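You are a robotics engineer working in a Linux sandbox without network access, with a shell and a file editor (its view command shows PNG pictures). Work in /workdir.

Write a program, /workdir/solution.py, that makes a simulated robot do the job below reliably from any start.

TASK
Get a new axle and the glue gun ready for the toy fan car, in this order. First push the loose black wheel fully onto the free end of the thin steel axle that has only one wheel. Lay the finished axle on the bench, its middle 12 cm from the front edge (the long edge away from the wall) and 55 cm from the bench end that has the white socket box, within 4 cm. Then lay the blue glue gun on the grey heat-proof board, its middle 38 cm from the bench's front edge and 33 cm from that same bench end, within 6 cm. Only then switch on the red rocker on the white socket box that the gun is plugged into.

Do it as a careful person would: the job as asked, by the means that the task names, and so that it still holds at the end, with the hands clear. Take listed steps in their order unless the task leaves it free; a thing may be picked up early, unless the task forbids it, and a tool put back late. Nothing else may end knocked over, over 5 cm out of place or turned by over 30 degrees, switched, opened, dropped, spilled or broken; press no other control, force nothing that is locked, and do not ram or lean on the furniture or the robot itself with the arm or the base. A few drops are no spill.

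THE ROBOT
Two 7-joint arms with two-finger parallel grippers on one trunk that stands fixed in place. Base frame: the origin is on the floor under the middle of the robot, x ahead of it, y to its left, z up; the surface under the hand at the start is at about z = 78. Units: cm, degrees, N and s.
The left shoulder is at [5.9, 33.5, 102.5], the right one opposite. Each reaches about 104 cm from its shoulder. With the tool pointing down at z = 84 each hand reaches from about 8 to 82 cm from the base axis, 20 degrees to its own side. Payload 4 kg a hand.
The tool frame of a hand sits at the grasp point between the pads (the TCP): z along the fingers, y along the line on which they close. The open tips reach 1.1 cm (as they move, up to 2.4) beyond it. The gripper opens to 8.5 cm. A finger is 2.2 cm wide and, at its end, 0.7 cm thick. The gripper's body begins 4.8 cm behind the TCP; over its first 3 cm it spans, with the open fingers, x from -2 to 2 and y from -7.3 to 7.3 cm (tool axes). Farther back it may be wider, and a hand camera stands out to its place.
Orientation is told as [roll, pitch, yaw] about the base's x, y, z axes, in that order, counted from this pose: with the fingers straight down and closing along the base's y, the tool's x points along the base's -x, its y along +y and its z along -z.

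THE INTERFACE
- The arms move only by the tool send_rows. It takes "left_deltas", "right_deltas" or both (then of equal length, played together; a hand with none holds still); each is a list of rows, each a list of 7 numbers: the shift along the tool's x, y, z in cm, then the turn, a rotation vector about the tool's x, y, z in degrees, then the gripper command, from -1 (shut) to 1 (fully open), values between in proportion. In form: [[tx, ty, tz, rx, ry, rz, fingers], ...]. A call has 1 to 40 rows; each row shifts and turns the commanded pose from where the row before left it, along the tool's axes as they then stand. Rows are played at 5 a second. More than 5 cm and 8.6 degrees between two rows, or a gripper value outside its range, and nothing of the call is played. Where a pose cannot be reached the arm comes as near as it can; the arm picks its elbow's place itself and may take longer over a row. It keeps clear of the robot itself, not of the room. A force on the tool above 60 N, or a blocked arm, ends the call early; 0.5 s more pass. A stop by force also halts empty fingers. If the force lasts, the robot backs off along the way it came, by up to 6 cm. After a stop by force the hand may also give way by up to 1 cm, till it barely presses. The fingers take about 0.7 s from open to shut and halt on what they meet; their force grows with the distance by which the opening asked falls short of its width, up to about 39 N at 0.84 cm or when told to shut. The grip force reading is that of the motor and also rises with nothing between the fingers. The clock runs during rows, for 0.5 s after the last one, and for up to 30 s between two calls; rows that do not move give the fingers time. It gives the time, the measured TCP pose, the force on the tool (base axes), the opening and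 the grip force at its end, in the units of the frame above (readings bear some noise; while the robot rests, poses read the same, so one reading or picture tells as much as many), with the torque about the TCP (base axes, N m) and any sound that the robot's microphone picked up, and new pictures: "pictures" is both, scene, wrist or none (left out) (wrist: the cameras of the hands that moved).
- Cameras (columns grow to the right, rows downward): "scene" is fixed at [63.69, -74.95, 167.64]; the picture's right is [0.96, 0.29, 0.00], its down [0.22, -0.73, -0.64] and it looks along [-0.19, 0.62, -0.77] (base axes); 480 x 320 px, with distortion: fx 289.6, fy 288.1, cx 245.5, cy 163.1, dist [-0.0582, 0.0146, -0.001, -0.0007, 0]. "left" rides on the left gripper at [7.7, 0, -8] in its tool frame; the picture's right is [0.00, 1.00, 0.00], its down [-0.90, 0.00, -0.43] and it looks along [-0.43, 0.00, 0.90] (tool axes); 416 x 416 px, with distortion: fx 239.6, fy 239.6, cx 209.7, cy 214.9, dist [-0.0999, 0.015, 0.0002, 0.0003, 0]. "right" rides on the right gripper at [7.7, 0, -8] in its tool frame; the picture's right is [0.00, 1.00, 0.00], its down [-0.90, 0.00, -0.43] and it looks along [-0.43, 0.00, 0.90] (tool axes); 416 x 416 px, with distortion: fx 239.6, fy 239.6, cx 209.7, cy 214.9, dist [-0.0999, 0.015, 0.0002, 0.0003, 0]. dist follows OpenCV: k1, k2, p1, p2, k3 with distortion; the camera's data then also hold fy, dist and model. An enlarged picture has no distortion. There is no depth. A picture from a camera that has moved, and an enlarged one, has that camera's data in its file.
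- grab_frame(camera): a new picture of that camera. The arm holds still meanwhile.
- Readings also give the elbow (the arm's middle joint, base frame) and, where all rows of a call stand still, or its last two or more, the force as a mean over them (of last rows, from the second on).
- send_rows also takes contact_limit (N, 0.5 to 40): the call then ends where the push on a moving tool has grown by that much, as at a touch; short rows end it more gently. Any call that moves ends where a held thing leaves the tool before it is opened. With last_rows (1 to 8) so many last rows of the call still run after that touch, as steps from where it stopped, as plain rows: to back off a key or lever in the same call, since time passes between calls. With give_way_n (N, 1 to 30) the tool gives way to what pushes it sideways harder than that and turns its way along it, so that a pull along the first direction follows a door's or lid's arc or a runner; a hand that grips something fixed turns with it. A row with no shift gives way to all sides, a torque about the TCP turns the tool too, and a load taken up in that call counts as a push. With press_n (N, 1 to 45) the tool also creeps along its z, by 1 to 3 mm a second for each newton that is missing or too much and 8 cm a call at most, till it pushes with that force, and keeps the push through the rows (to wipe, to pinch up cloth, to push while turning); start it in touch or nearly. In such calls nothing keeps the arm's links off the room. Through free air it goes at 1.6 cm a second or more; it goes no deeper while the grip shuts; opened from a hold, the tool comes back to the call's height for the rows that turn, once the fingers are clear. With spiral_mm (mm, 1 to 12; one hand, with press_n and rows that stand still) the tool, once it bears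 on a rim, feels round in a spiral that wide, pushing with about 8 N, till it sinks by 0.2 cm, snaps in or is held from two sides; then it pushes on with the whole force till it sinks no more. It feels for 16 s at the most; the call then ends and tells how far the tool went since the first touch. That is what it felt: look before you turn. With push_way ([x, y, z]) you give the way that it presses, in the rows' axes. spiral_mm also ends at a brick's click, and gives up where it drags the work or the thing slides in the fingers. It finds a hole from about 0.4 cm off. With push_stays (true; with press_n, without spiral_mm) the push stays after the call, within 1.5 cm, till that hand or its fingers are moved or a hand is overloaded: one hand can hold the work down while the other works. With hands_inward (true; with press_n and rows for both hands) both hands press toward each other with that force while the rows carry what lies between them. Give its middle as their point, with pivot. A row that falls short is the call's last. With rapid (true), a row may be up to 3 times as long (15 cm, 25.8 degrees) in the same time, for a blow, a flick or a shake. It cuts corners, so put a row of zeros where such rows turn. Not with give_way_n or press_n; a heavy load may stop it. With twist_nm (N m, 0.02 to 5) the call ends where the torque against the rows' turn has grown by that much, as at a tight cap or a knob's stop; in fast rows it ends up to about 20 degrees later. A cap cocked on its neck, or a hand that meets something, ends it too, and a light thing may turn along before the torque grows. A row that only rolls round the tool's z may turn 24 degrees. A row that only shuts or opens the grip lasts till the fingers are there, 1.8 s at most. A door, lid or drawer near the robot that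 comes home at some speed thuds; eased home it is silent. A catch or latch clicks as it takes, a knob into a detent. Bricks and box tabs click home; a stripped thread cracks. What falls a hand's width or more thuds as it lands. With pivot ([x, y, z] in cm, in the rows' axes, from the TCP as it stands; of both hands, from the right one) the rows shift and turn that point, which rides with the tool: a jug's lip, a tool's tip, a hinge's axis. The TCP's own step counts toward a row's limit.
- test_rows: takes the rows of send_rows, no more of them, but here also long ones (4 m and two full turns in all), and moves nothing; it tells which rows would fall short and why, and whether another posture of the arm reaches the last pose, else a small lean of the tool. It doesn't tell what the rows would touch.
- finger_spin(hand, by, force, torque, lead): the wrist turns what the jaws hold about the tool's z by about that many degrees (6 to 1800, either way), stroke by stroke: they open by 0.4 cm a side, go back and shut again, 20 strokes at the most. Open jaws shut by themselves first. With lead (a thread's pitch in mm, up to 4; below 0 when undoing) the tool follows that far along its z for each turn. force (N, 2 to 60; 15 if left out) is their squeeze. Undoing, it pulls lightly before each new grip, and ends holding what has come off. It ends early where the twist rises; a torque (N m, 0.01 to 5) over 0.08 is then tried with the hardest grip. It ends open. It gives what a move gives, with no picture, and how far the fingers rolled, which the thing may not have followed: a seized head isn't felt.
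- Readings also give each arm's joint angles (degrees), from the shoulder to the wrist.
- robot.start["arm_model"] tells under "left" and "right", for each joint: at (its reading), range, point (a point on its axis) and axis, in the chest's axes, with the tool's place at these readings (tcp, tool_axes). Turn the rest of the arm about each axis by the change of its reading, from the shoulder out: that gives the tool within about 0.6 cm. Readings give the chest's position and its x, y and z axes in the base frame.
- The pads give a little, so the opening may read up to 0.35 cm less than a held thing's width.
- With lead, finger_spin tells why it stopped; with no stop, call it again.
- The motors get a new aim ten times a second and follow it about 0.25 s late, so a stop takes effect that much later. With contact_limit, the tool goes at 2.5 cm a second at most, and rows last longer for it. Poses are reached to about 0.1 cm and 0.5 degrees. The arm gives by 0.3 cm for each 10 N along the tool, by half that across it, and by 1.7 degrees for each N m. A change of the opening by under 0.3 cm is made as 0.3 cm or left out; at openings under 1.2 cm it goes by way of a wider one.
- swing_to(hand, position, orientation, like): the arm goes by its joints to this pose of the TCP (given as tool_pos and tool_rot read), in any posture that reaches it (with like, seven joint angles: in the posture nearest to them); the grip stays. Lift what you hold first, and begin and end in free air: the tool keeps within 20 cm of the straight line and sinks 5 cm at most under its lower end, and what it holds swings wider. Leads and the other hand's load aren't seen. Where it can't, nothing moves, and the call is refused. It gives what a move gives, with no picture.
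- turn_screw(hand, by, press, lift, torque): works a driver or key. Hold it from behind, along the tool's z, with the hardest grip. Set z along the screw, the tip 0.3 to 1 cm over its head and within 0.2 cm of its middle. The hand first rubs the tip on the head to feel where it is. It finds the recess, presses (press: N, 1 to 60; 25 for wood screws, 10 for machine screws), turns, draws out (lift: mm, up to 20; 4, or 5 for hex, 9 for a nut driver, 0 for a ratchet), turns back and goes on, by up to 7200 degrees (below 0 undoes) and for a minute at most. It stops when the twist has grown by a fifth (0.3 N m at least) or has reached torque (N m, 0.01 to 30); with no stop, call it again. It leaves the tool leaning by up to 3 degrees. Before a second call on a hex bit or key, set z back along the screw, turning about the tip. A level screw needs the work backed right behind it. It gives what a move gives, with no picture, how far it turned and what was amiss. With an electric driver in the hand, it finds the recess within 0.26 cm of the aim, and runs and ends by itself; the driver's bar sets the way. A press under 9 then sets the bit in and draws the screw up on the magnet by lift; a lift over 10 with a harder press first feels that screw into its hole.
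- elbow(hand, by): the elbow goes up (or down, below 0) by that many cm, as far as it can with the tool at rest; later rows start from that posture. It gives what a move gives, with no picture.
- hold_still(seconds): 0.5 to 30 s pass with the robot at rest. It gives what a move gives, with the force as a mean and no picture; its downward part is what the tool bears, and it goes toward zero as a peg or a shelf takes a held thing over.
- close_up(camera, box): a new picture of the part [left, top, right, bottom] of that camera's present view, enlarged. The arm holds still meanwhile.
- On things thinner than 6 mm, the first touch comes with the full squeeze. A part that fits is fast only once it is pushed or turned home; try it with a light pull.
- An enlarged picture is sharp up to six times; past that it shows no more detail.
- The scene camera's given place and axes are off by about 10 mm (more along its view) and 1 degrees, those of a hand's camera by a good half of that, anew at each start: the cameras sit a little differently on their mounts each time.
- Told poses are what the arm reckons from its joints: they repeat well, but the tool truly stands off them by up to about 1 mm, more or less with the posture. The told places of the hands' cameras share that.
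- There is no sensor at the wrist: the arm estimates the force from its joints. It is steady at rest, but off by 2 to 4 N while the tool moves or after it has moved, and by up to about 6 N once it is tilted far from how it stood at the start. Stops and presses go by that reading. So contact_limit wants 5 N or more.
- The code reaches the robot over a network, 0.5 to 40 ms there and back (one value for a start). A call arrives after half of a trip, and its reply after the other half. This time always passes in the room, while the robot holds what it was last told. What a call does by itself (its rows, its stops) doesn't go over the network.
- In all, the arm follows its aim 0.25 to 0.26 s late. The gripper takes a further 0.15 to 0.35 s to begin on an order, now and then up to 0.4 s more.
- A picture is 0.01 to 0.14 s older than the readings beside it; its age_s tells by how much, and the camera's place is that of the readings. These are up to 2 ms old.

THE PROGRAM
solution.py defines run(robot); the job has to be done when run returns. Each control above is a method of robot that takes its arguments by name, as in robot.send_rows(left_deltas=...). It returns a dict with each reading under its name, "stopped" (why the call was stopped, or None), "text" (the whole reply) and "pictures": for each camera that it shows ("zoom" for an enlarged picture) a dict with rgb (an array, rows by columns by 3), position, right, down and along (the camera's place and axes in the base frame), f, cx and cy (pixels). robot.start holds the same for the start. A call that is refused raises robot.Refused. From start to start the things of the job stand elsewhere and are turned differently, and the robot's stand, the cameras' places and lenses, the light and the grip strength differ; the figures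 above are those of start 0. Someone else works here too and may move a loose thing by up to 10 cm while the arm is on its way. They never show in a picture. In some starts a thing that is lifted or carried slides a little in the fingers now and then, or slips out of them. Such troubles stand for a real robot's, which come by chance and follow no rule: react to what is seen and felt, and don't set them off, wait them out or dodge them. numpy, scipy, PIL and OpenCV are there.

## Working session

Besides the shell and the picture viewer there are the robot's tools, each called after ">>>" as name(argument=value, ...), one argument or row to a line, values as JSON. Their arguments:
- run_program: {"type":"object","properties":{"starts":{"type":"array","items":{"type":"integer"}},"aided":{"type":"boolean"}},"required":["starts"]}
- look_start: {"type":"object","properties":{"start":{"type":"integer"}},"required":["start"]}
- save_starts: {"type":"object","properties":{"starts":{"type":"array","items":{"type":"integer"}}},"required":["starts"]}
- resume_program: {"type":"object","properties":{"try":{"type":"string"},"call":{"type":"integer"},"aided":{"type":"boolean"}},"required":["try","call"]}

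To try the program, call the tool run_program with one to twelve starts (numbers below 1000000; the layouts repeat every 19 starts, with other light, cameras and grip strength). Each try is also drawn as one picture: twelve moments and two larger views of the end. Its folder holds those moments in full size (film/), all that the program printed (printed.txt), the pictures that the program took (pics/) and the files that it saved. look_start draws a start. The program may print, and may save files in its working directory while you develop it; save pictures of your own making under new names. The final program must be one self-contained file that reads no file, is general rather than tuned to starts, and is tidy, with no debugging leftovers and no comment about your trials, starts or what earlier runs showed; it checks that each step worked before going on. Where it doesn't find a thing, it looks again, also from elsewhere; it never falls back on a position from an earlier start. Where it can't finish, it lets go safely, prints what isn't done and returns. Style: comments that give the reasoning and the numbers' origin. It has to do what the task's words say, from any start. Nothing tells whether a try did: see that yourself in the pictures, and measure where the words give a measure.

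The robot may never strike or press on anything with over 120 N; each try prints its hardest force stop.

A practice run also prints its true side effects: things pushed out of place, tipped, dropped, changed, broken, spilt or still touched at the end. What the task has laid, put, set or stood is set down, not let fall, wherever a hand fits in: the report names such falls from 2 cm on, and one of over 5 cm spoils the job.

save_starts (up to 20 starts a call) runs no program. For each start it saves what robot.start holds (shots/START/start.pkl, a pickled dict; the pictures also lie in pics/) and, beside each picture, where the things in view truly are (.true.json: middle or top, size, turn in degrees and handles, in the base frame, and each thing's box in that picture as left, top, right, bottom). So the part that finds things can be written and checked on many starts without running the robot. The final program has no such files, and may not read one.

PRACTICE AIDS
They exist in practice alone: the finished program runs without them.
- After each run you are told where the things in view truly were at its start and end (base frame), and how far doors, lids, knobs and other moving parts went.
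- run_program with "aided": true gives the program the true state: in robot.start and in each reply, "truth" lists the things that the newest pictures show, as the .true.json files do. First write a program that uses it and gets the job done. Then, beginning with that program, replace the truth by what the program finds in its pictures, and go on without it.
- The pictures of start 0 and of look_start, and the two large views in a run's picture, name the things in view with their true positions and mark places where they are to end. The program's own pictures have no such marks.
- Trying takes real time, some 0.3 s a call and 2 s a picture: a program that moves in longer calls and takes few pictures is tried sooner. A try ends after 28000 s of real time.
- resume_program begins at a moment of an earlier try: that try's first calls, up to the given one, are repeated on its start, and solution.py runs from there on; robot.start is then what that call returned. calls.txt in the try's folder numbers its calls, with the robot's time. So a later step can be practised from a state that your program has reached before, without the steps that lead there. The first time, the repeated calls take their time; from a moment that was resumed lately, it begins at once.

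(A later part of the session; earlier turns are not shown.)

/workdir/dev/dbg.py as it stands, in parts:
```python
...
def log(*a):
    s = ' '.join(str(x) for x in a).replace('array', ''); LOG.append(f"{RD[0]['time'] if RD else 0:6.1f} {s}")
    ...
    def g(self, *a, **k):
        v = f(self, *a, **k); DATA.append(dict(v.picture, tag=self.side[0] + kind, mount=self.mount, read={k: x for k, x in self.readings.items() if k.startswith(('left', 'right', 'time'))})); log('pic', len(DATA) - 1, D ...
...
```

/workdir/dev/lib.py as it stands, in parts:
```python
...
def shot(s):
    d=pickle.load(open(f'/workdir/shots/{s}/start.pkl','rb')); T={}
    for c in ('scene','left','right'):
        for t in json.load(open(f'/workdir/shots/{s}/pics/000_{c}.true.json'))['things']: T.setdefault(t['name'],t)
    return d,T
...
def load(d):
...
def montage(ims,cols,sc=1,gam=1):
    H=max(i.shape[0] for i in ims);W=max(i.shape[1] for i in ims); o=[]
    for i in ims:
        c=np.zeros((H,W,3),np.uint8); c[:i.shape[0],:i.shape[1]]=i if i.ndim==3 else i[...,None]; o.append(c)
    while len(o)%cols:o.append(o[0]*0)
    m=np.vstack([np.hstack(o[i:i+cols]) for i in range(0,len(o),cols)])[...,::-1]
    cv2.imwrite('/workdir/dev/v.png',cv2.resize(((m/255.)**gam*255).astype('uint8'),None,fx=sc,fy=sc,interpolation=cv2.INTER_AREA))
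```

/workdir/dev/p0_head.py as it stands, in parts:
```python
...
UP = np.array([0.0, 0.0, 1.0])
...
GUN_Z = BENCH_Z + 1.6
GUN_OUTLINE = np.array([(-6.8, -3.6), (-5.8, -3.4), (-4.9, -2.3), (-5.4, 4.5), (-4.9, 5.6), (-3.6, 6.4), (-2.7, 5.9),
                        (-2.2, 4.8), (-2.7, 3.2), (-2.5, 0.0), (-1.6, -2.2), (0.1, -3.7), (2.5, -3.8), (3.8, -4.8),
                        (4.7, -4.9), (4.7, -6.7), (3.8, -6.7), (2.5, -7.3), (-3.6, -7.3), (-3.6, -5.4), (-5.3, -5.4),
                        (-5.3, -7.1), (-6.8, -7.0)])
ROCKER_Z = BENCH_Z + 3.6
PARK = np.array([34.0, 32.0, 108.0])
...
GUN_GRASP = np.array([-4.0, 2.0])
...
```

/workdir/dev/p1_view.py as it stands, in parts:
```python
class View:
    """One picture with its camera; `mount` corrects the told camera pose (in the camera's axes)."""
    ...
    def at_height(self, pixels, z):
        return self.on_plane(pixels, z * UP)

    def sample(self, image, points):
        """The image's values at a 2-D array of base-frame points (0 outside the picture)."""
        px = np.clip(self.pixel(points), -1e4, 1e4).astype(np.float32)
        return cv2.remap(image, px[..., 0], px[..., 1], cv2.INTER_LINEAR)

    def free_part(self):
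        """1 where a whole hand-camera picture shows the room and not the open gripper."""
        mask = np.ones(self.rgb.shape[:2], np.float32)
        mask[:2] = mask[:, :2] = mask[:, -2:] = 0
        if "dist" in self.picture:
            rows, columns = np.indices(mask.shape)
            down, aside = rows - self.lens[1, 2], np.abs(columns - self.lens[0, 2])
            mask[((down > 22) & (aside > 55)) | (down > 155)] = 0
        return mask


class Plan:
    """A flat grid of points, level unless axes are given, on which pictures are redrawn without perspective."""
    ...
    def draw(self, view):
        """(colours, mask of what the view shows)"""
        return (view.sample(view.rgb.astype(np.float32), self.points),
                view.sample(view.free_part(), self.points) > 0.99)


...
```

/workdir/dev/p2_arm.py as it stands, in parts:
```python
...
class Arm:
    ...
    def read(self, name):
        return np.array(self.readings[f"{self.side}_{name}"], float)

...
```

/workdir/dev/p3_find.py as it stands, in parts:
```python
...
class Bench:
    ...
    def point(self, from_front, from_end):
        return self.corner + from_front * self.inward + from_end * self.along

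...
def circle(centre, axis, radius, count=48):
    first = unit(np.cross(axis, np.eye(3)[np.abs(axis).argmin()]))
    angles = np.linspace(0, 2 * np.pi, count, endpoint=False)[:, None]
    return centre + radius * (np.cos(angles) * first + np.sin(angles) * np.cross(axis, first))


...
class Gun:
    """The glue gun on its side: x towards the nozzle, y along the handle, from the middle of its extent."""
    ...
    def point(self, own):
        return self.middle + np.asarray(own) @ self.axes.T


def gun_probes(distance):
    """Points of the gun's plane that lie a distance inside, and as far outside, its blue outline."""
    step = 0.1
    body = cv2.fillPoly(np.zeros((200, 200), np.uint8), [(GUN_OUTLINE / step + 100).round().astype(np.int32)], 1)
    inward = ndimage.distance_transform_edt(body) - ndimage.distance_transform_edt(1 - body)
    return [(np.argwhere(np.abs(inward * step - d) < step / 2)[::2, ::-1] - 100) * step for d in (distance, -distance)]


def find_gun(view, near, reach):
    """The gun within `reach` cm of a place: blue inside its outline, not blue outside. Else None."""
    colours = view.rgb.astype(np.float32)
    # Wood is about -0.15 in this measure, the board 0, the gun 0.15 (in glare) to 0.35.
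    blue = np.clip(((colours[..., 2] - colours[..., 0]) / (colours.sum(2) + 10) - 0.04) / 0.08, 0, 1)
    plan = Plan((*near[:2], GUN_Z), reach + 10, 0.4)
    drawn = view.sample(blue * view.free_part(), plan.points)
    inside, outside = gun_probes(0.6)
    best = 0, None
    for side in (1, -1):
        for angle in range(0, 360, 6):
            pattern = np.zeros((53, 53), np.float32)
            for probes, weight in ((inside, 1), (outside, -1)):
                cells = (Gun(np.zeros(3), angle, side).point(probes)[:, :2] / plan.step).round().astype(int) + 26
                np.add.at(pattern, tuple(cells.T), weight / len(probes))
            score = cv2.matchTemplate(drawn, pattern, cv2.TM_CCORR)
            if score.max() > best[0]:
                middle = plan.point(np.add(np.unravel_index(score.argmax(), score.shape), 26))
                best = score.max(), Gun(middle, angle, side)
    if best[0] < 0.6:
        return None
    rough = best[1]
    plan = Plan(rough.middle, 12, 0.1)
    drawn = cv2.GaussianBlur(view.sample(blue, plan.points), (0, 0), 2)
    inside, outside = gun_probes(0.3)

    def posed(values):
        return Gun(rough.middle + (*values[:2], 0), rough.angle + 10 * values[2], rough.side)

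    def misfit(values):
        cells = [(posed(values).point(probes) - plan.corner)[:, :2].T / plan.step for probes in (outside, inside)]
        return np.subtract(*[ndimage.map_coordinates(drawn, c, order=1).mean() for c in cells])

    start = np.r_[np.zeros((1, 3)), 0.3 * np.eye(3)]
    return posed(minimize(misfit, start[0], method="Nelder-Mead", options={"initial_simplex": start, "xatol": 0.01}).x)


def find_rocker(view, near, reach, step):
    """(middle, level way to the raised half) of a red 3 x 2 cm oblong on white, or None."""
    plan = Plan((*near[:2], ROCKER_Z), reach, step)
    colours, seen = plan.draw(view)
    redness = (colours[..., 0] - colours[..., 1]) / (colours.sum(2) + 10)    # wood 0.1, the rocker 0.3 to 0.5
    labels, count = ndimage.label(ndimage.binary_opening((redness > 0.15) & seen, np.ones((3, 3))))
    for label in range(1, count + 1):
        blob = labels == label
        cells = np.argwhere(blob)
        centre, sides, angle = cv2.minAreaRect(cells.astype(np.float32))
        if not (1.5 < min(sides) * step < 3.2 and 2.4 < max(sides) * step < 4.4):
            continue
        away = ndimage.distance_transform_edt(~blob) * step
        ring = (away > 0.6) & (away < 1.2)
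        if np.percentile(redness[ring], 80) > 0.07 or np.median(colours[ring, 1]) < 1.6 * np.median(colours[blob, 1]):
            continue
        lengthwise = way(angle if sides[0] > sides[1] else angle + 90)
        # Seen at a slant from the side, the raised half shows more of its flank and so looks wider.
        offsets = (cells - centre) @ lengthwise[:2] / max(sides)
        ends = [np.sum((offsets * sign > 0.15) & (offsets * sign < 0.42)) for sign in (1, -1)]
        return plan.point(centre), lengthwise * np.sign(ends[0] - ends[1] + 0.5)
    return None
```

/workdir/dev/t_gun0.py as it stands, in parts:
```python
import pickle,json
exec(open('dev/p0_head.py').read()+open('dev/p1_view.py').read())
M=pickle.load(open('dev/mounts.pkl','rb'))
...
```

```bash
cd /workdir; cat > dev/brief.sh <<'E'
#!/bin/bash
for d in "$@"; do echo "== $d $(cat $d/printed.txt | head -3)"; grep -vE ' pic | step |  rub |rim score|seen: hole|mount|the force on the tool changed by as much as was asked; the commanded pose now lies on the row.s line, as far along as the tool got"\]$' $d/log.txt | sed -E 's/([0-9]\.[0-9]{2})[0-9]+/\1/g; s/stopped in row.*/STOP/; s/ +/ /g' | cut -c1-170; done
E
chmod +x dev/brief.sh; dev/brief.sh runs/018_start101 runs/018_start102; for s in 103 105 106 107; do dev/brief.sh runs/018_start$s | grep -E '==|touched|threaded|pulled|laid|axle|gun s|lies|LOST|uncl|miss'; done; grep -h 'rim score' runs/018*/log.txt | awk '{print $4}' | cut -c1-5 | tr '\n' ' '
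```

```text
== runs/018_start101 
 24.3 bench [26.09 40.28 78. ] -0.5 [69.39 25.06 81.6 ]
 59.8 wheel [34. -7. 78.5] (([34.08, -6.96, 78.5 ]), ([0., 0., 1.]), False)
 75.4 wheel [36.87 5.07 79.8 ] (([36.82, 5.04, 79.8 ]), ([ 1., -0., 0.]), True)
 118.0 touched: hole [-0.15 0. 2.32] [ 0.02 -0. 1. ] tip [-6.55 -0.01 1.51] off [-0.05 -0.58 0. ] centre [-0.15 -0. 1.42] way [-1. -0. 0.01] skew 0.66
 139.0 threaded [ 0.02 -0.03 -0.33] 0.09
 145.8 ! right ['heard: snap']
 161.0 pulled [ 0.01 -0. -0.49] -4.4
 178.5 laid [ 0. -0.08 -0.02] 3.56 True
 182.8 axle [ 37.62 -11.57 79.8 ] (([ 37.62, -17.92, 79.8 ]), 6.35)
 204.2 gun [ 83.69 -23.56 79.6 ] 27.07 (([ 83.61, -23.75, 79.6 ]), 26.62, 1) -62.92 [ 0.67 -4.96 0. ]
 205.4 gun still [ 0.29 -0.47 0. ]
 210.8 rest 0 0 -63.31 [-1.16 -0.58 0. ]
 221.1 gun set [ 0.02 -0.06 0.23] 2.45 STOP
 227.1 gun lies None
 243.1 gun [83.25 -2.5 79.6 ] 264.02 None -185.97 [ 11.19 -25.67 0. ]
 261.2 gun [63.97 7.19 79.6 ] 25.38 (([63.98, 6.53, 79.6 ]), 25.21, 1) -64.61 [ 0. -0. 0.]
 262.4 gun still None
 268.0 rest 0 0 -64.69 [-0.18 -0.09 0. ]
 275.3 gun set [0.02 0.07 0. ] 2.45 STOP
 280.9 gun lies None
 292.8 gun [63.97 7.43 79.6 ] 22.82 (([63.97, 6.77, 79.6 ]), 22.89, 1) -67.17 [ 0. -0. 0.]
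 294.0 gun still None
 299.4 rest 0 0 -67.30 [-0.18 -0.08 0. ]
 306.6 gun set [ 0.06 -0. -0. ] 2.45 STOP
 312.4 gun lies None
 324.4 gun [63.88 7.45 79.6 ] 20.30 (([63.84, 6.76, 79.6 ]), 20.52, 1) -69.69 [ 0. -0. 0.]
 325.6 gun still [ 0.23 -0.58 0. ]
 331.2 rest 0 0 -69.4 [ 0.09 0.04 -0. ]
 338.6 gun set [-0.03 0.02 0.01] 2.45 STOP
 344.4 gun lies None
 360.9 gun [83.22 -2.47 79.6 ] 263.80 None -186.19 [ 11.2 -25.66 0. ]
 379.6 gun [63.79 7.43 79.6 ] 18.22 (([63.73, 6.72, 79.6 ]), 18.70, 1) -71.77 [ 0. -0. 0.]
 380.7 gun still None
 386.3 rest 0 0 -71.00 [-0.09 -0.03 0. ]
 393.7 gun set [ 0.02 0.04 -0.01] 2.45 STOP
 399.3 gun lies [0.12 0.02 1.6 ]
 420.0 pressed [69.46 24.01 84.04] [69.46 25.07 81.6 ] [-0. -1. -0.] ['heard: click']
== runs/018_start102 
 24.1 bench [20.71 40.08 78. ] 0.5 [64.43 25.14 81.6 ]
 59.9 wheel [28.92 -7.01 78.5 ] (([28.96, -6.98, 78.5 ]), ([0., 0., 1.]), False)
 76.2 wheel [31.91 5.01 79.8 ] (([31.91, 5.02, 79.8 ]), ([1., 0., 0.]), True)
 120.8 touched: hole [-0.04 0.09 2.29] [ 0.03 -0. 1. ] tip [-6.48 0.02 1.32] off [-0.07 -0.57 -0. ] centre [-0.08 0. 1.18] way [-1. 0. 0.02] skew 0.64
 152.8 threaded [-0.06 -0.02 -0.38] 0.15
 159.7 ! right ['heard: snap']
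 176.6 pulled [-0.12 0.03 -0.52] -4.5
 195.2 laid [-0.02 0.04 0.12] 3.55 True
 199.6 axle [ 33.2 -11.46 79.8 ] (([ 33.18, -17.85, 79.8 ]), 6.38)
 220.5 gun [ 76.16 -23. 79.6 ] 46.35 (([ 76.14, -23.09, 79.6 ]), 46.33, 1) -43.64 [ 0. -0. 0.]
 221.7 gun still [ 0.44 -0.41 0. ]
 227.2 rest 0 0 -43.80 [-0. -0. 0.]
 237.4 gun set [ 0.01 -0.03 0.4 ] 2.46 STOP
 243.3 gun lies [-0.02 -0.29 1.6 ]
 263.2 pressed [64.46 23.99 84.05] [64.48 25.11 81.6 ] [ 0.02 -1. -0. ] ['heard: click']
== runs/018_start103 
 119.5 touched: hole [-0.27 -0.07 2.3 ] [0.03 0. 1. ] tip [-6.5 -0.1 1.46] off [-0.14 -0.62 0. ] centre [-0.11 -0. 1.35] way [-1. -0.02 0.02] skew 1.30
 150.8 threaded [ 0.13 0.01 -0.38] 0.16
 173.1 pulled [ 0.1 -0.02 -0.62] -5.1
 190.5 laid [ 0.08 -0.05 -0.07] 3.55 True
 195.1 axle [ 32.83 -11.44 79.8 ] (([ 32.91, -17.78, 79.8 ]), 6.34)
 223.8 gun still [-0.23 -0.08 0. ]
 240.5 gun set [-0.01 0.01 0.01] 2.52 STOP
 246.5 gun lies [-0.1 0.1 1.6]
== runs/018_start105 
 123.9 touched: hole [-0.2 0.03 2.28] [ 0.02 -0. 1. ] tip [-6.53 -0.01 1.41] off [ 0. -0.55 -0. ] centre [-0.13 0.01 1.35] way [-1. -0. 0.01] skew 0.20
 159.0 pulled [-0. 0.01 -0.51] -4.2
 177.1 laid [-0. 0.02 -0.03] 3.56 True
 181.7 axle [ 32.96 -16.62 79.8 ] (([ 32.96, -22.96, 79.8 ]), 6.33)
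 207.1 gun still [-0.04 0.06 0. ]
 223.7 gun set [ 0.07 -0.03 -0. ] 2.51 STOP
 229.4 gun lies [0.12 0.12 1.6 ]
== runs/018_start106 
 120.1 touched: hole [-0.07 0.02 2.41] [ 0.03 -0. 1. ] tip [-6.51 -0.04 1.24] off [-0.08 -0.57 -0. ] centre [-0.11 -0. 1.14] way [-1. -0.01 0.02] skew 0.45
 156.2 pulled [-0.05 -0.02 -0.57] -4.4
 174.1 laid [ 0.08 -0.01 0.04] 3.56 True
 178.5 axle [ 32.85 -16.66 79.8 ] (([ 32.9 , -22.99, 79.8 ]), 6.33)
 208.2 gun still [0. 0.1 0. ]
 222.7 gun set [ 0.08 -0.02 -0.02] 2.52 STOP
 228.7 gun lies [ 0.12 -0.05 1.6 ]
== runs/018_start107 
 120.9 touched: hole [-0.03 -0.03 2.42] [ 0.02 -0. 1. ] tip [-6.46 -0.07 1.4 ] off [-0.04 -0.63 -0. ] centre [-0.06 0. 1.24] way [-1. -0.01 0.02] skew 0.83
 138.3 threaded [-0.02 -0.01 -0.37] 0.11
 160.3 pulled [-0.12 -0.04 -0.55] -5.1
 177.2 laid [ 0.02 -0.11 0.04] 3.57 True
 181.3 axle [ 32.58 -16.55 79.8 ] (([ 32.6 , -22.92, 79.8 ]), 6.36)
 210.6 gun still [-0.28 -0.23 0. ]
 225.1 gun set [ 0.11 0. -0.02] 2.48 STOP
 230.9 gun lies [0.14 0.06 1.6 ]
0.189 0.181 0.191 0.190 0.166 0.169 0.184 0.206 0.172 0.170 0.187 0.197 
```

View /workdir/runs/018_start101/film.png

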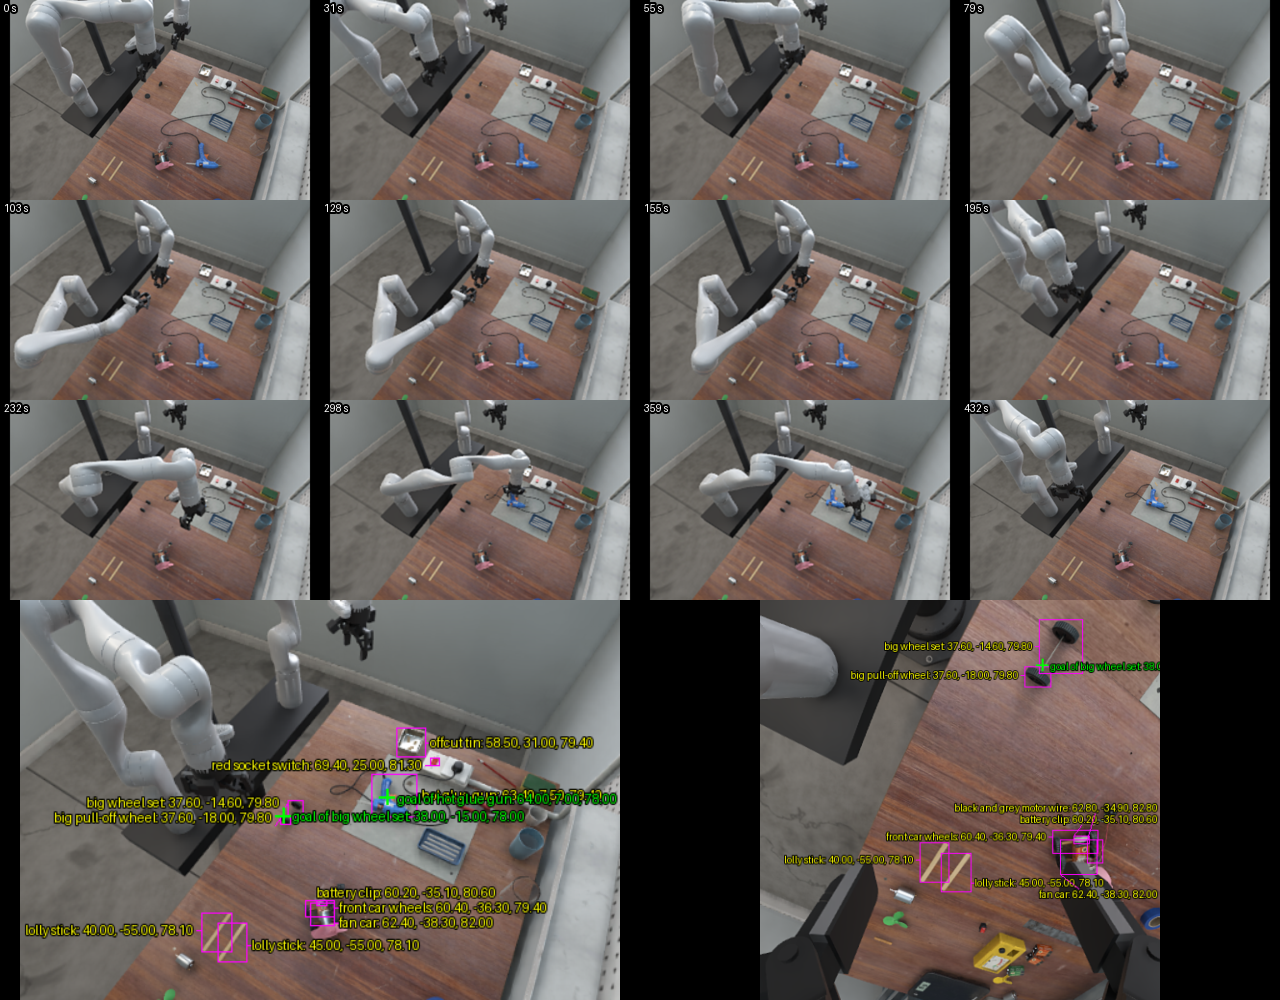

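```bash
cd /workdir && grep -E ' pic |gun' runs/018_start101/log.txt | awk '$1>190 && $1<283' | cut -c1-90; python3 - <<'E'
exec(open('dev/lib.py').read())
L=pickle.load(open('runs/018_start101/data.pkl','rb'))
I=[i for i,p in enumerate(L) if p['read']['time']>190 and p['tag']=='r'][:10]
ims=[]
for i in I:
    c=L[i]['rgb'].astype(np.float32); ims.append(L[i]['rgb'])
ims2=[(np.clip(((c[...,2]-c[...,0])/(c.sum(2)+10)+0.1)/0.3,0,1)*255).astype('uint8') for c in [L[i]['rgb'].astype(np.float32) for i in I]]
montage(ims[:5]+ims2[:5]+ims[5:]+ims2[5:],5,0.7); print(I)
E
```

```text
 200.3 pic 18 r
 204.2 pic 19 r
 204.2 gun [ 83.69 -23.56  79.6 ] 27.07709400434637 (([ 83.61, -23.75,  79.6 ]), 26.623170
 205.4 pic 20 r
 205.4 gun still [ 0.29 -0.47  0.  ]
 221.1 gun set [ 0.02 -0.06  0.23] 2.45 stopped in row 16 (right hand): the force on the t
 227.1 pic 21 r
 227.1 gun lies None
 232.2 pic 22 r
 243.1 pic 23 r
 243.1 gun [83.25 -2.5  79.6 ] 264.0207937015282 None -185.9792062984718 [ 11.19 -25.67   
 254.9 pic 24 r
 256.9 pic 25 r
 261.2 pic 26 r
 261.2 gun [63.97  7.19 79.6 ] 25.385174148077727 (([63.98,  6.53, 79.6 ]), 25.21501397283
 262.4 pic 27 r
 262.4 gun still None
 275.3 gun set [0.02 0.07 0.  ] 2.45 stopped in row 17 (right hand): the force on the tool
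 280.9 pic 28 r
 280.9 gun lies None
[18, 19, 20, 21, 22, 23, 24, 25, 26, 27]
```

View /workdir/dev/v.png

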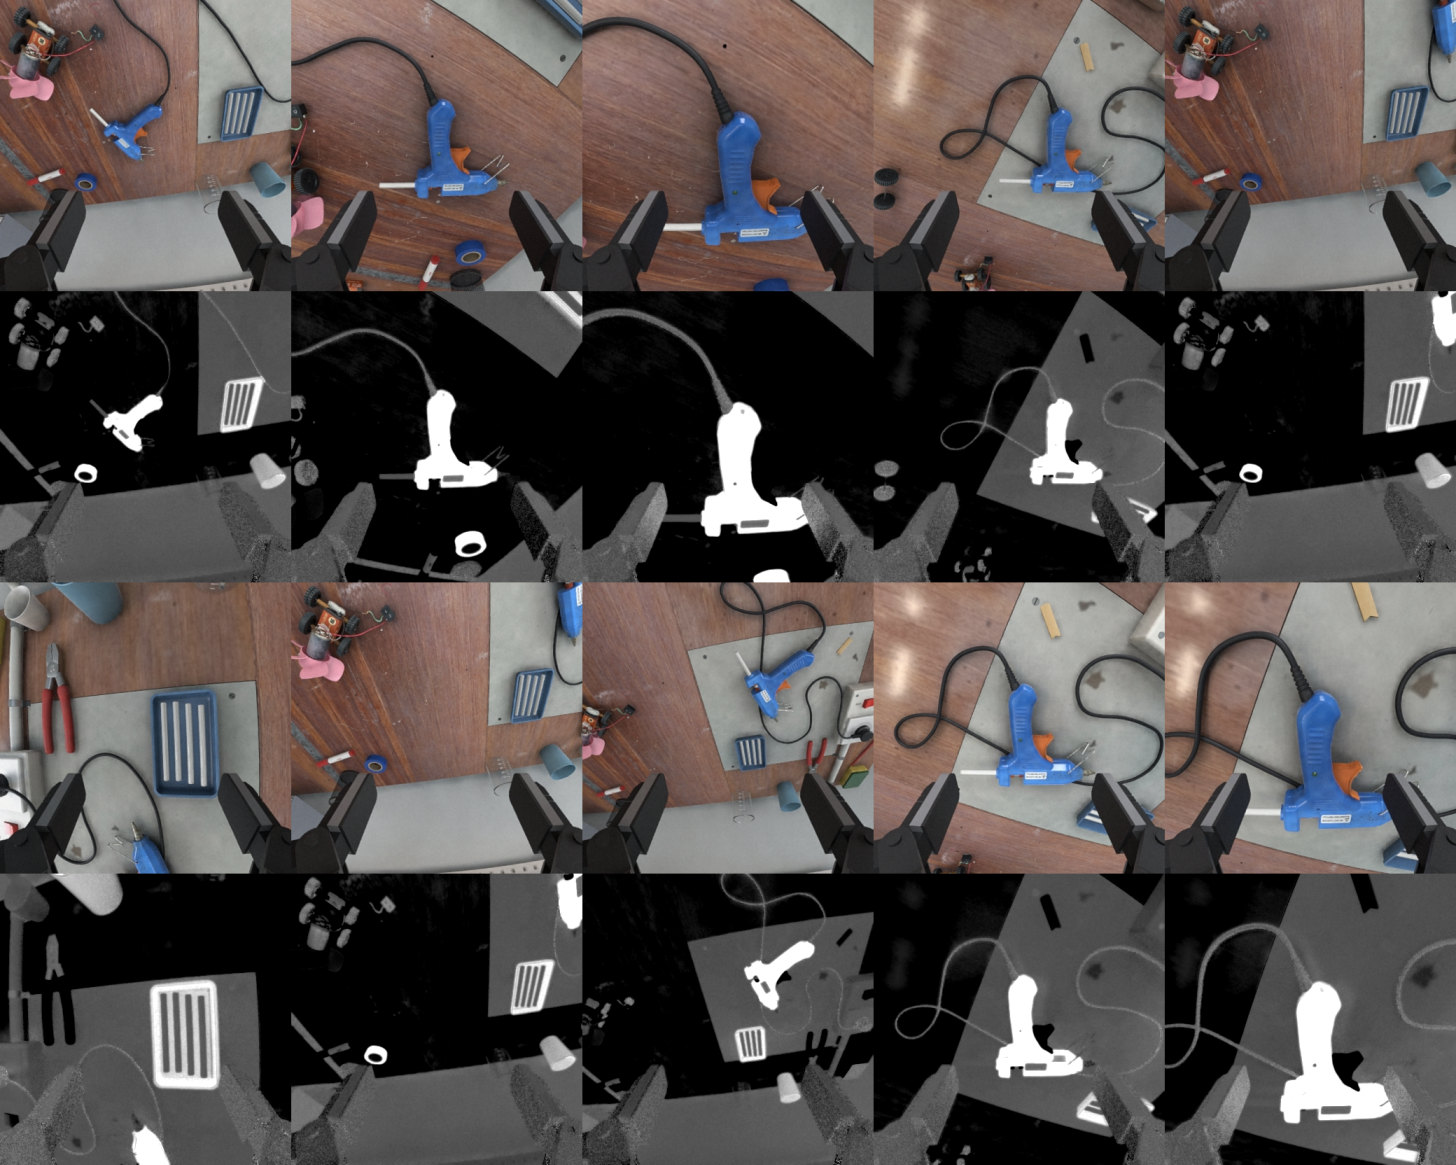

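```bash
cd /workdir && python3 - <<'E'
exec(open('dev/lib.py').read())
acc=[]
for s in range(39):
    d,T=shot(s)
    for c in ('left','right'):
        p=d['pictures'][c]; im=p['rgb'].astype(np.float32)
        M=np.float32([[1,0,208-p['cx']],[0,1,208-p['cy']]])
        im=cv2.warpAffine(im,M,(416,416),borderMode=cv2.BORDER_REPLICATE)
        acc.append((im[...,0]<75)&(np.abs(im[...,0]-im[...,2])<18))
        if s<4: print(p['f'],p['cx'],p['cy'])
m=np.mean(acc,0); im=(np.sqrt(m)*255).astype('uint8'); im=np.dstack([im]*3).copy()
for a in (-1,1):
    cv2.polylines(im,[np.array([(208+a*208,208+22),(208+a*55,208+22),(208+a*55,208+155),(208,208+155)])],False,(255,0,0))
    cv2.polylines(im,[np.array([(208+a*208,208+110),(208+a*135,208+30),(208+a*65,208+30),(208+a*90,208+165),(208,208+165)])],False,(0,255,0))
montage([im],1,1.6)
E
```

```text
239.6 209.7 214.9
239.6 209.7 214.9
239.6 209.7 214.9
239.6 209.7 214.9
239.6 209.7 214.9
239.6 209.7 214.9
239.6 209.7 214.9
239.6 209.7 214.9
```

View /workdir/dev/v.png

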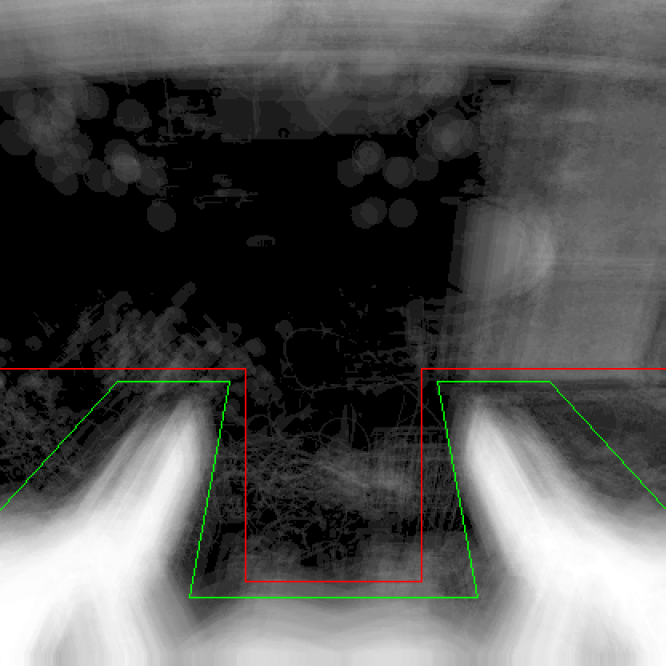

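```bash
cd /workdir && cat > dev/t_gunavg.py <<'E'
exec(open('dev/lib.py').read())
import re
acc=[];n=0
for d in sorted(glob.glob('runs/018_*'))+['runs/016_start3']:
    s=int(d.split('start')[1]); T=shot(s%19)[1]['hot glue gun']; g=Gun(np.r_[T['centre'][:2],GUN_Z],T['yaw'],1)
    t=float([l for l in open(d+'/log.txt') if ' gun [' in l][0].split()[0])
    L=pickle.load(open(d+'/data.pkl','rb'))
    for p in L:
        if p['tag']=='r' and t-12<p['read']['time']<t+0.5:
            v=View(p,p['mount']); pl=Plan(g.middle,12,0.05,np.c_[g.axes,UP]); c,seen=pl.draw(v); acc.append(c)
ims=[]
for c in acc[:8]+[np.median(acc,0)]:
    im=np.clip(c,0,255).astype('uint8').copy(); cv2.polylines(im,[(GUN_OUTLINE[:,::-1]/0.05+240).astype(np.int32)],True,(255,255,0),1); ims.append(im)
m=np.median(acc,0); o=(m[...,0]-m[...,1])/(m.sum(2)+10); w=(m[...,0]-m[...,2])/(m.sum(2)+10)
k=np.argwhere((w>0.3)); print('trigger',k.mean(0)*0.05-12,len(k)*0.0025)
print([round(float(np.median(((c[...,0]-c[...,2])/(c.sum(2)+10))[w>0.3])),2) for c in acc]); print([round(float(np.median(((c[...,0]-c[...,2])/(c.sum(2)+10))[20:80,200:280])),2) for c in acc])
montage(ims,5,0.6)
E
python3 dev/t_gunavg.py
```

```text
trigger [-0.99 -1.24] 3.625
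[0.36, 0.37, 0.39, 0.4, 0.35, 0.34, 0.38, 0.41, 0.37, 0.34, 0.38, 0.36, 0.39, 0.35, 0.33]
[0.13, 0.13, 0.17, 0.17, 0.17, 0.15, 0.16, 0.16, 0.15, 0.15, 0.0, 0.05, 0.05, 0.12, 0.12]
```

View /workdir/dev/v.png

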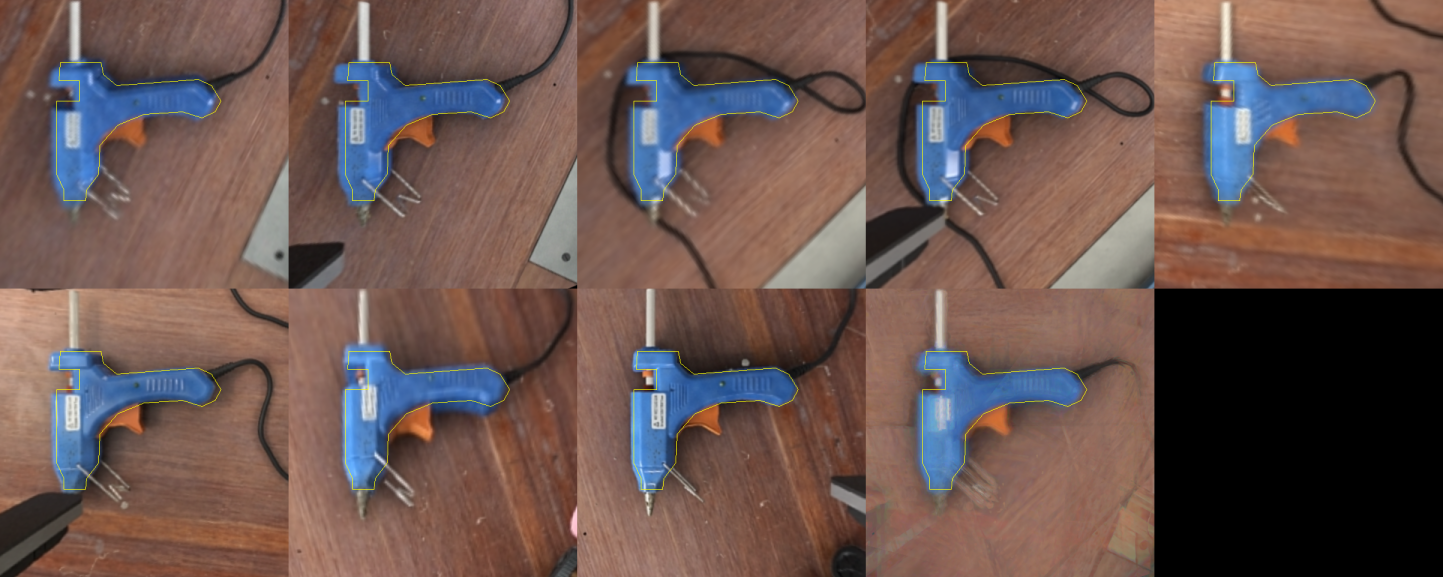

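```bash
cd /workdir && cat >> dev/t_gunavg.py <<'E'
b=np.mean([np.clip(((c[...,2]-c[...,0])/(c.sum(2)+10)-0.04)/0.08,0,1) for c in acc],0)
mask=ndimage.binary_fill_holes(ndimage.binary_closing(b>0.55,np.ones((9,9)))).astype('uint8')
c=max(cv2.findContours(mask,0,1)[0],key=len); q=cv2.approxPolyDP(c,5,True)[:,0,::-1]*0.05-12
print(len(q),[tuple(np.round(x,1).tolist()) for x in q])
E
python3 dev/t_gunavg.py | tail -1
```

```text
21 [(4.7, -6.8), (4.9, -6.1), (4.4, -4.9), (2.9, -4.0), (0.2, -3.9), (-1.3, -2.9), (-2.4, -0.8), (-2.7, 2.1), (-2.3, 4.9), (-3.4, 5.9), (-4.4, 5.8), (-5.5, 4.0), (-4.8, -2.3), (-6.6, -4.1), (-7.0, -6.2), (-6.7, -7.3), (-5.3, -7.6), (-5.1, -5.9), (-3.5, -5.8), (-3.0, -7.6), (2.5, -7.6)]
```

```bash
cd /workdir && python3 - <<'E'
import re
p='dev/p0_head.py'; s=open(p).read()
a=s.index('GUN_OUTLINE'); b=s.index('ROCKER_Z')
s=s[:a]+'''GUN_OUTLINE = np.array([(4.7, -6.8), (4.9, -6.1), (4.4, -4.9), (2.9, -4.0), (0.2, -3.9), (-1.3, -2.9), (-2.4, -0.8),
                        (-2.7, 2.1), (-2.3, 4.9), (-3.4, 5.9), (-4.4, 5.8), (-5.5, 4.0), (-4.8, -2.3), (-6.6, -4.1),
                        (-7.0, -6.2), (-6.7, -7.3), (-5.3, -7.6), (-5.1, -5.9), (-3.5, -5.8), (-3.0, -7.6), (2.5, -7.6)])
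GUN_TRIGGER = np.array([-1.0, -1.2])
'''+s[b:]
open(p,'w').write(s)
p='dev/p1_view.py'; s=open(p).read()
s=s.replace('''            down, aside = rows - self.lens[1, 2], np.abs(columns - self.lens[0, 2])
            mask[((down > 22) & (aside > 55)) | (down > 155)] = 0
''','''            # Slopes of the rays that can meet the fingers and the palm, with room for the mounting error.
            down = (rows - self.lens[1, 2]) / self.lens[1, 1]
            aside = np.abs(columns - self.lens[0, 2]) / self.lens[0, 0]
            mask[(down > 0.12) & (aside > 0.25 + 0.18 * down) & (aside < 0.47 + 0.9 * down) | (down > 0.65)] = 0
''')
open(p,'w').write(s)
p='dev/p3_find.py'; s=open(p).read()
a=s.index('def find_gun('); b=s.index('def find_rocker')
s=s[:a]+'''def find_gun(view, near, reach):
    """The gun within `reach` cm of a place: blue inside its outline, not outside, with an orange trigger. Else None."""
    colours, free = view.rgb.astype(np.float32), view.free_part()
    # Wood is about 0.15 in this measure, the trigger 0.35, the board 0 and the gun -0.15 (in glare) to -0.35.
    warmth = (colours[..., 0] - colours[..., 2]) / (colours.sum(2) + 10)
    blue = np.clip((-warmth - 0.04) / 0.08, 0, 1) * free
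    plan = Plan((*near[:2], GUN_Z), reach + 10, 0.4)
    drawn = view.sample(blue, plan.points)
    inside, outside = gun_probes(0.6)
    best = 0, None
    for side in (1, -1):
        for angle in range(0, 360, 6):
            pattern = np.zeros((53, 53), np.float32)
            for probes, weight in ((inside, 1), (outside, -1)):
                cells = (Gun(np.zeros(3), angle, side).point(probes)[:, :2] / plan.step).round().astype(int) + 26
                np.add.at(pattern, tuple(cells.T), weight / len(probes))
            score = cv2.matchTemplate(drawn, pattern, cv2.TM_CCORR)
            if score.max() > best[0]:
                middle = plan.point(np.add(np.unravel_index(score.argmax(), score.shape), 26))
                best = score.max(), Gun(middle, angle, side)
    if best[0] < 0.4:
        return None
    rough = best[1]
    soft = cv2.GaussianBlur(blue, (0, 0), 0.2 * view.lens[0, 0] / np.linalg.norm(rough.middle - view.place))

    def posed(values):
        return Gun(rough.middle + (*values[:2], 0), rough.angle + 10 * values[2], rough.side)

    def mean(image, gun, probes):
        return view.sample(image, gun.point(probes)[None]).mean()

    inner, outer = gun_probes(0.3)
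    start = np.r_[np.zeros((1, 3)), 0.3 * np.eye(3)]
    gun = posed(minimize(lambda v: mean(soft, posed(v), outer) - mean(soft, posed(v), inner), start[0],
                         method="Nelder-Mead", options={"initial_simplex": start, "xatol": 0.01}).x)
    seen = mean(free, gun, inside)
    match = (mean(blue, gun, inside) - mean(blue, gun, outside)) / max(seen, 0.01)
    trigger = view.sample(warmth, gun.point(GUN_TRIGGER + circle(np.zeros(3), UP, 0.5, 8)[:, :2])[None]).max()
    log('gun fit', round(best[0], 2), round(seen, 2), round(match, 2), round(trigger, 2))  #DBG
    return gun if seen > 0.7 and match > 0.65 and trigger > 0.2 else None


'''+s[b:]
open(p,'w').write(s)
E
cat > dev/t_gun.py <<'E'
exec(open('dev/lib.py').read())
out=[]
log=lambda *a:out.append(a[1:])
for d in sys.argv[1:]:
    s=int(d.split('start')[1]); T=shot(s%19)[1]['hot glue gun']; g=Gun(np.r_[T['centre'][:2],GUN_Z],T['yaw'],1)
    t=float([l for l in open(d+'/log.txt') if ' gun [' in l][0].split()[0])
    L=pickle.load(open(d+'/data.pkl','rb'))
    for i,p in enumerate(L):
        if p['tag']=='r' and t-12<p['read']['time']:
            v=View(p,p['mount']); out.clear(); c=v.at_height(np.array([208,170.]),GUN_Z)
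            f=find_gun(v,c,25)
            print(s,i,'z',round(p['read']['right_tool_pos'][2]),np.array(out),f and (np.r_[f.middle[:2],f.angle,f.side].round(1),'err',((f.point(GUN_GRASP)-g.point(GUN_GRASP))@g.axes).round(1) if np.linalg.norm(f.middle-g.middle)<3 else ''))
E
python3 dev/t_gun.py runs/018_* runs/016_start3 | sed 's/array//g; s/  */ /g'
```

```text
101 18 z 106 [[0.95 1. 0.93 0.39]] (([ 83. , -23.4, 25.6, 1. ]), 'err', ([-0.3, 0. ]))
101 19 z 92 [[0.87 0.92 0.92 0.37]] (([ 83.4, -23.4, 23.6, 1. ]), 'err', ([ 0.1, -0.1]))
101 20 z 85 [[0.73 0.86 0.7 0.42]] (([ 83.4, -23.5, 22.9, 1. ]), 'err', ([ 0.1, -0. ]))
101 21 z 95 [[0.65 0.73 0.89 0.38]] (([63.5, 7.2, 23.1, 1. ]), 'err', '')
101 22 z 106 [[ 0.53 1. 0.43 -0. ]] None
101 23 z 91 [[0.5 1. 0.48 0. ]] None
101 24 z 106 [[ 0.52 1. 0.45 -0. ]] None
101 25 z 106 [[0.95 1. 0.77 0.37]] (([63.2, 7.2, 24.8, 1. ]), 'err', '')
101 26 z 91 [[0.81 0.92 0.88 0.37]] (([63.7, 6.9, 22. , 1. ]), 'err', '')
101 27 z 84 [[0.63 0.88 0.66 0.01]] None
101 28 z 94 [[0.67 0.72 0.91 0.38]] (([63.5, 7.4, 20.8, 1. ]), 'err', '')
101 29 z 106 [[ 0.53 1. 0.44 -0. ]] None
101 30 z 106 [[0.92 1. 0.77 0.37]] (([63.2, 7.5, 22.5, 1. ]), 'err', '')
101 31 z 91 [[0.82 0.92 0.89 0.36]] (([63.7, 7.1, 19.5, 1. ]), 'err', '')
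101 32 z 84 [[0.69 0.87 0.72 0.39]] (([64.1, 6.3, 19.2, 1. ]), 'err', '')
101 33 z 94 [[0.64 0.73 0.91 0.39]] (([63.5, 7.4, 18.3, 1. ]), 'err', '')
101 34 z 106 [[ 0.53 1. 0.45 -0. ]] None
101 35 z 106 [[0.94 1. 0.77 0.38]] (([63.2, 7.5, 19.8, 1. ]), 'err', '')
101 36 z 91 [[0.81 0.92 0.9 0.37]] (([63.6, 7.1, 17. , 1. ]), 'err', '')
101 37 z 85 [[0.65 0.88 0.73 0.38]] (([63.9, 6.4, 16.7, 1. ]), 'err', '')
101 38 z 94 [[0.65 0.74 0.85 0.38]] (([63.3, 7.6, 17.3, 1. ]), 'err', '')
101 39 z 106 [[ 0.53 1. 0.44 -0. ]] None
101 40 z 91 [[ 0.5 1. 0.47 -0. ]] None
101 41 z 106 [[ 0.53 1. 0.46 -0. ]] None
101 42 z 106 [[0.93 1. 0.79 0.37]] (([63.1, 7.5, 17.7, 1. ]), 'err', '')
101 43 z 91 [[0.82 0.91 0.91 0.37]] (([63.5, 7.1, 15.1, 1. ]), 'err', '')
101 44 z 84 [[0.64 0.88 0.72 0.4 ]] (([63.8, 6.2, 14.7, 1. ]), 'err', '')
101 45 z 94 [[0.65 0.74 0.87 0.38]] (([63.4, 7.7, 15.8, 1. ]), 'err', '')
102 18 z 106 [[0.9 1. 0.96 0.41]] (([ 75.8, -22.8, 44.5, 1. ]), 'err', ([-0. , 0.1]))
102 19 z 91 [[0.86 0.93 0.93 0.41]] (([ 75.8, -22.9, 44. , 1. ]), 'err', ([ 0., -0.]))
102 20 z 84 [[0.81 0.89 0.87 0.43]] (([ 76.1, -23.1, 43. , 1. ]), 'err', ([ 0.1, -0.3]))
102 21 z 95 [[0.8 0.85 0.97 0.4 ]] (([58.7, 7.3, 41.4, 1. ]), 'err', '')
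103 18 z 106 [[0.94 1. 0.97 0.41]] (([ 81.1, -27.2, 276.2, 1. ]), 'err', ([-0. , -0.1]))
103 19 z 91 [[0.89 0.91 0.99 0.35]] (([ 81.1, -27.2, 275.8, 1. ]), 'err', ([ 0. , -0.1]))
103 20 z 85 [[0.79 0.87 0.89 0.35]] (([ 80.9, -27.2, 275.4, 1. ]), 'err', ([ 0. , -0.2]))
103 21 z 94 [[0.98 1. 0.99 0.35]] (([ 59. , 7.3, 286.1, 1. ]), 'err', '')
105 18 z 106 [[0.78 1. 0.73 0.43]] (([ 74.9, -35.2, 161.4, 1. ]), 'err', ([-0.2, 0.2]))
105 19 z 92 [[0.98 1. 0.99 0.47]] (([ 74.8, -35.1, 161.6, 1. ]), 'err', ([-0.1, 0.1]))
105 20 z 84 [[0.97 1. 0.99 0.5 ]] (([ 74.7, -35. , 161.3, 1. ]), 'err', ([-0. , 0.1]))
105 21 z 95 [[0.97 1. 0.98 0.42]] (([ 59.2, 1.8, 161.6, 1. ]), 'err', '')
106 18 z 106 [[0.98 1. 1. 0.38]] (([ 60.2, -16. , 88.8, 1. ]), 'err', ([ 0.2, -0. ]))
106 19 z 91 [[0.99 1. 0.98 0.35]] (([ 60.1, -16.1, 88. , 1. ]), 'err', ([0.1, 0.1]))
106 20 z 84 [[0.89 1. 0.88 0.38]] (([ 60.1, -16.1, 88.2, 1. ]), 'err', ([0.1, 0.1]))
106 21 z 94 [[0.98 1. 0.99 0.37]] (([58.6, 2. , 88.4, 1. ]), 'err', '')
107 18 z 106 [[0.48 1. 0.46 0.04]] None
107 19 z 106 [[0.9 1. 0.97 0.43]] (([ 58.3, -17.5, 300. , 1. ]), 'err', ([-0.3, 0. ]))
107 20 z 91 [[0.85 0.92 0.91 0.41]] (([ 58.2, -17.8, 298.9, 1. ]), 'err', ([ 0. , -0.2]))
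107 21 z 84 [[0.75 0.87 0.79 0.42]] (([ 58. , -17.9, 298.4, 1. ]), 'err', ([ 0. , -0.3]))
107 22 z 94 [[0.98 1. 0.99 0.41]] (([ 59.2, 2.3, 297.7, 1. ]), 'err', '')
3 24 z 106 [[0.88 1. 0.79 0.37]] (([ 77.3, -19.8, 178.5, 1. ]), 'err', ([-0.3, -0.1]))
3 25 z 92 [[0.98 1. 0.99 0.38]] (([ 77.1, -19.9, 178.5, 1. ]), 'err', ([-0., 0.]))
3 26 z 85 [[0.98 1. 0.99 0.4 ]] (([ 77.1, -19.9, 178.2, 1. ]), 'err', ([-0., 0.]))
3 27 z 95 [[0.95 1. 0.99 0.3 ]] (([ 64. , 12.1, 117.7, 1. ]), 'err', '')
```

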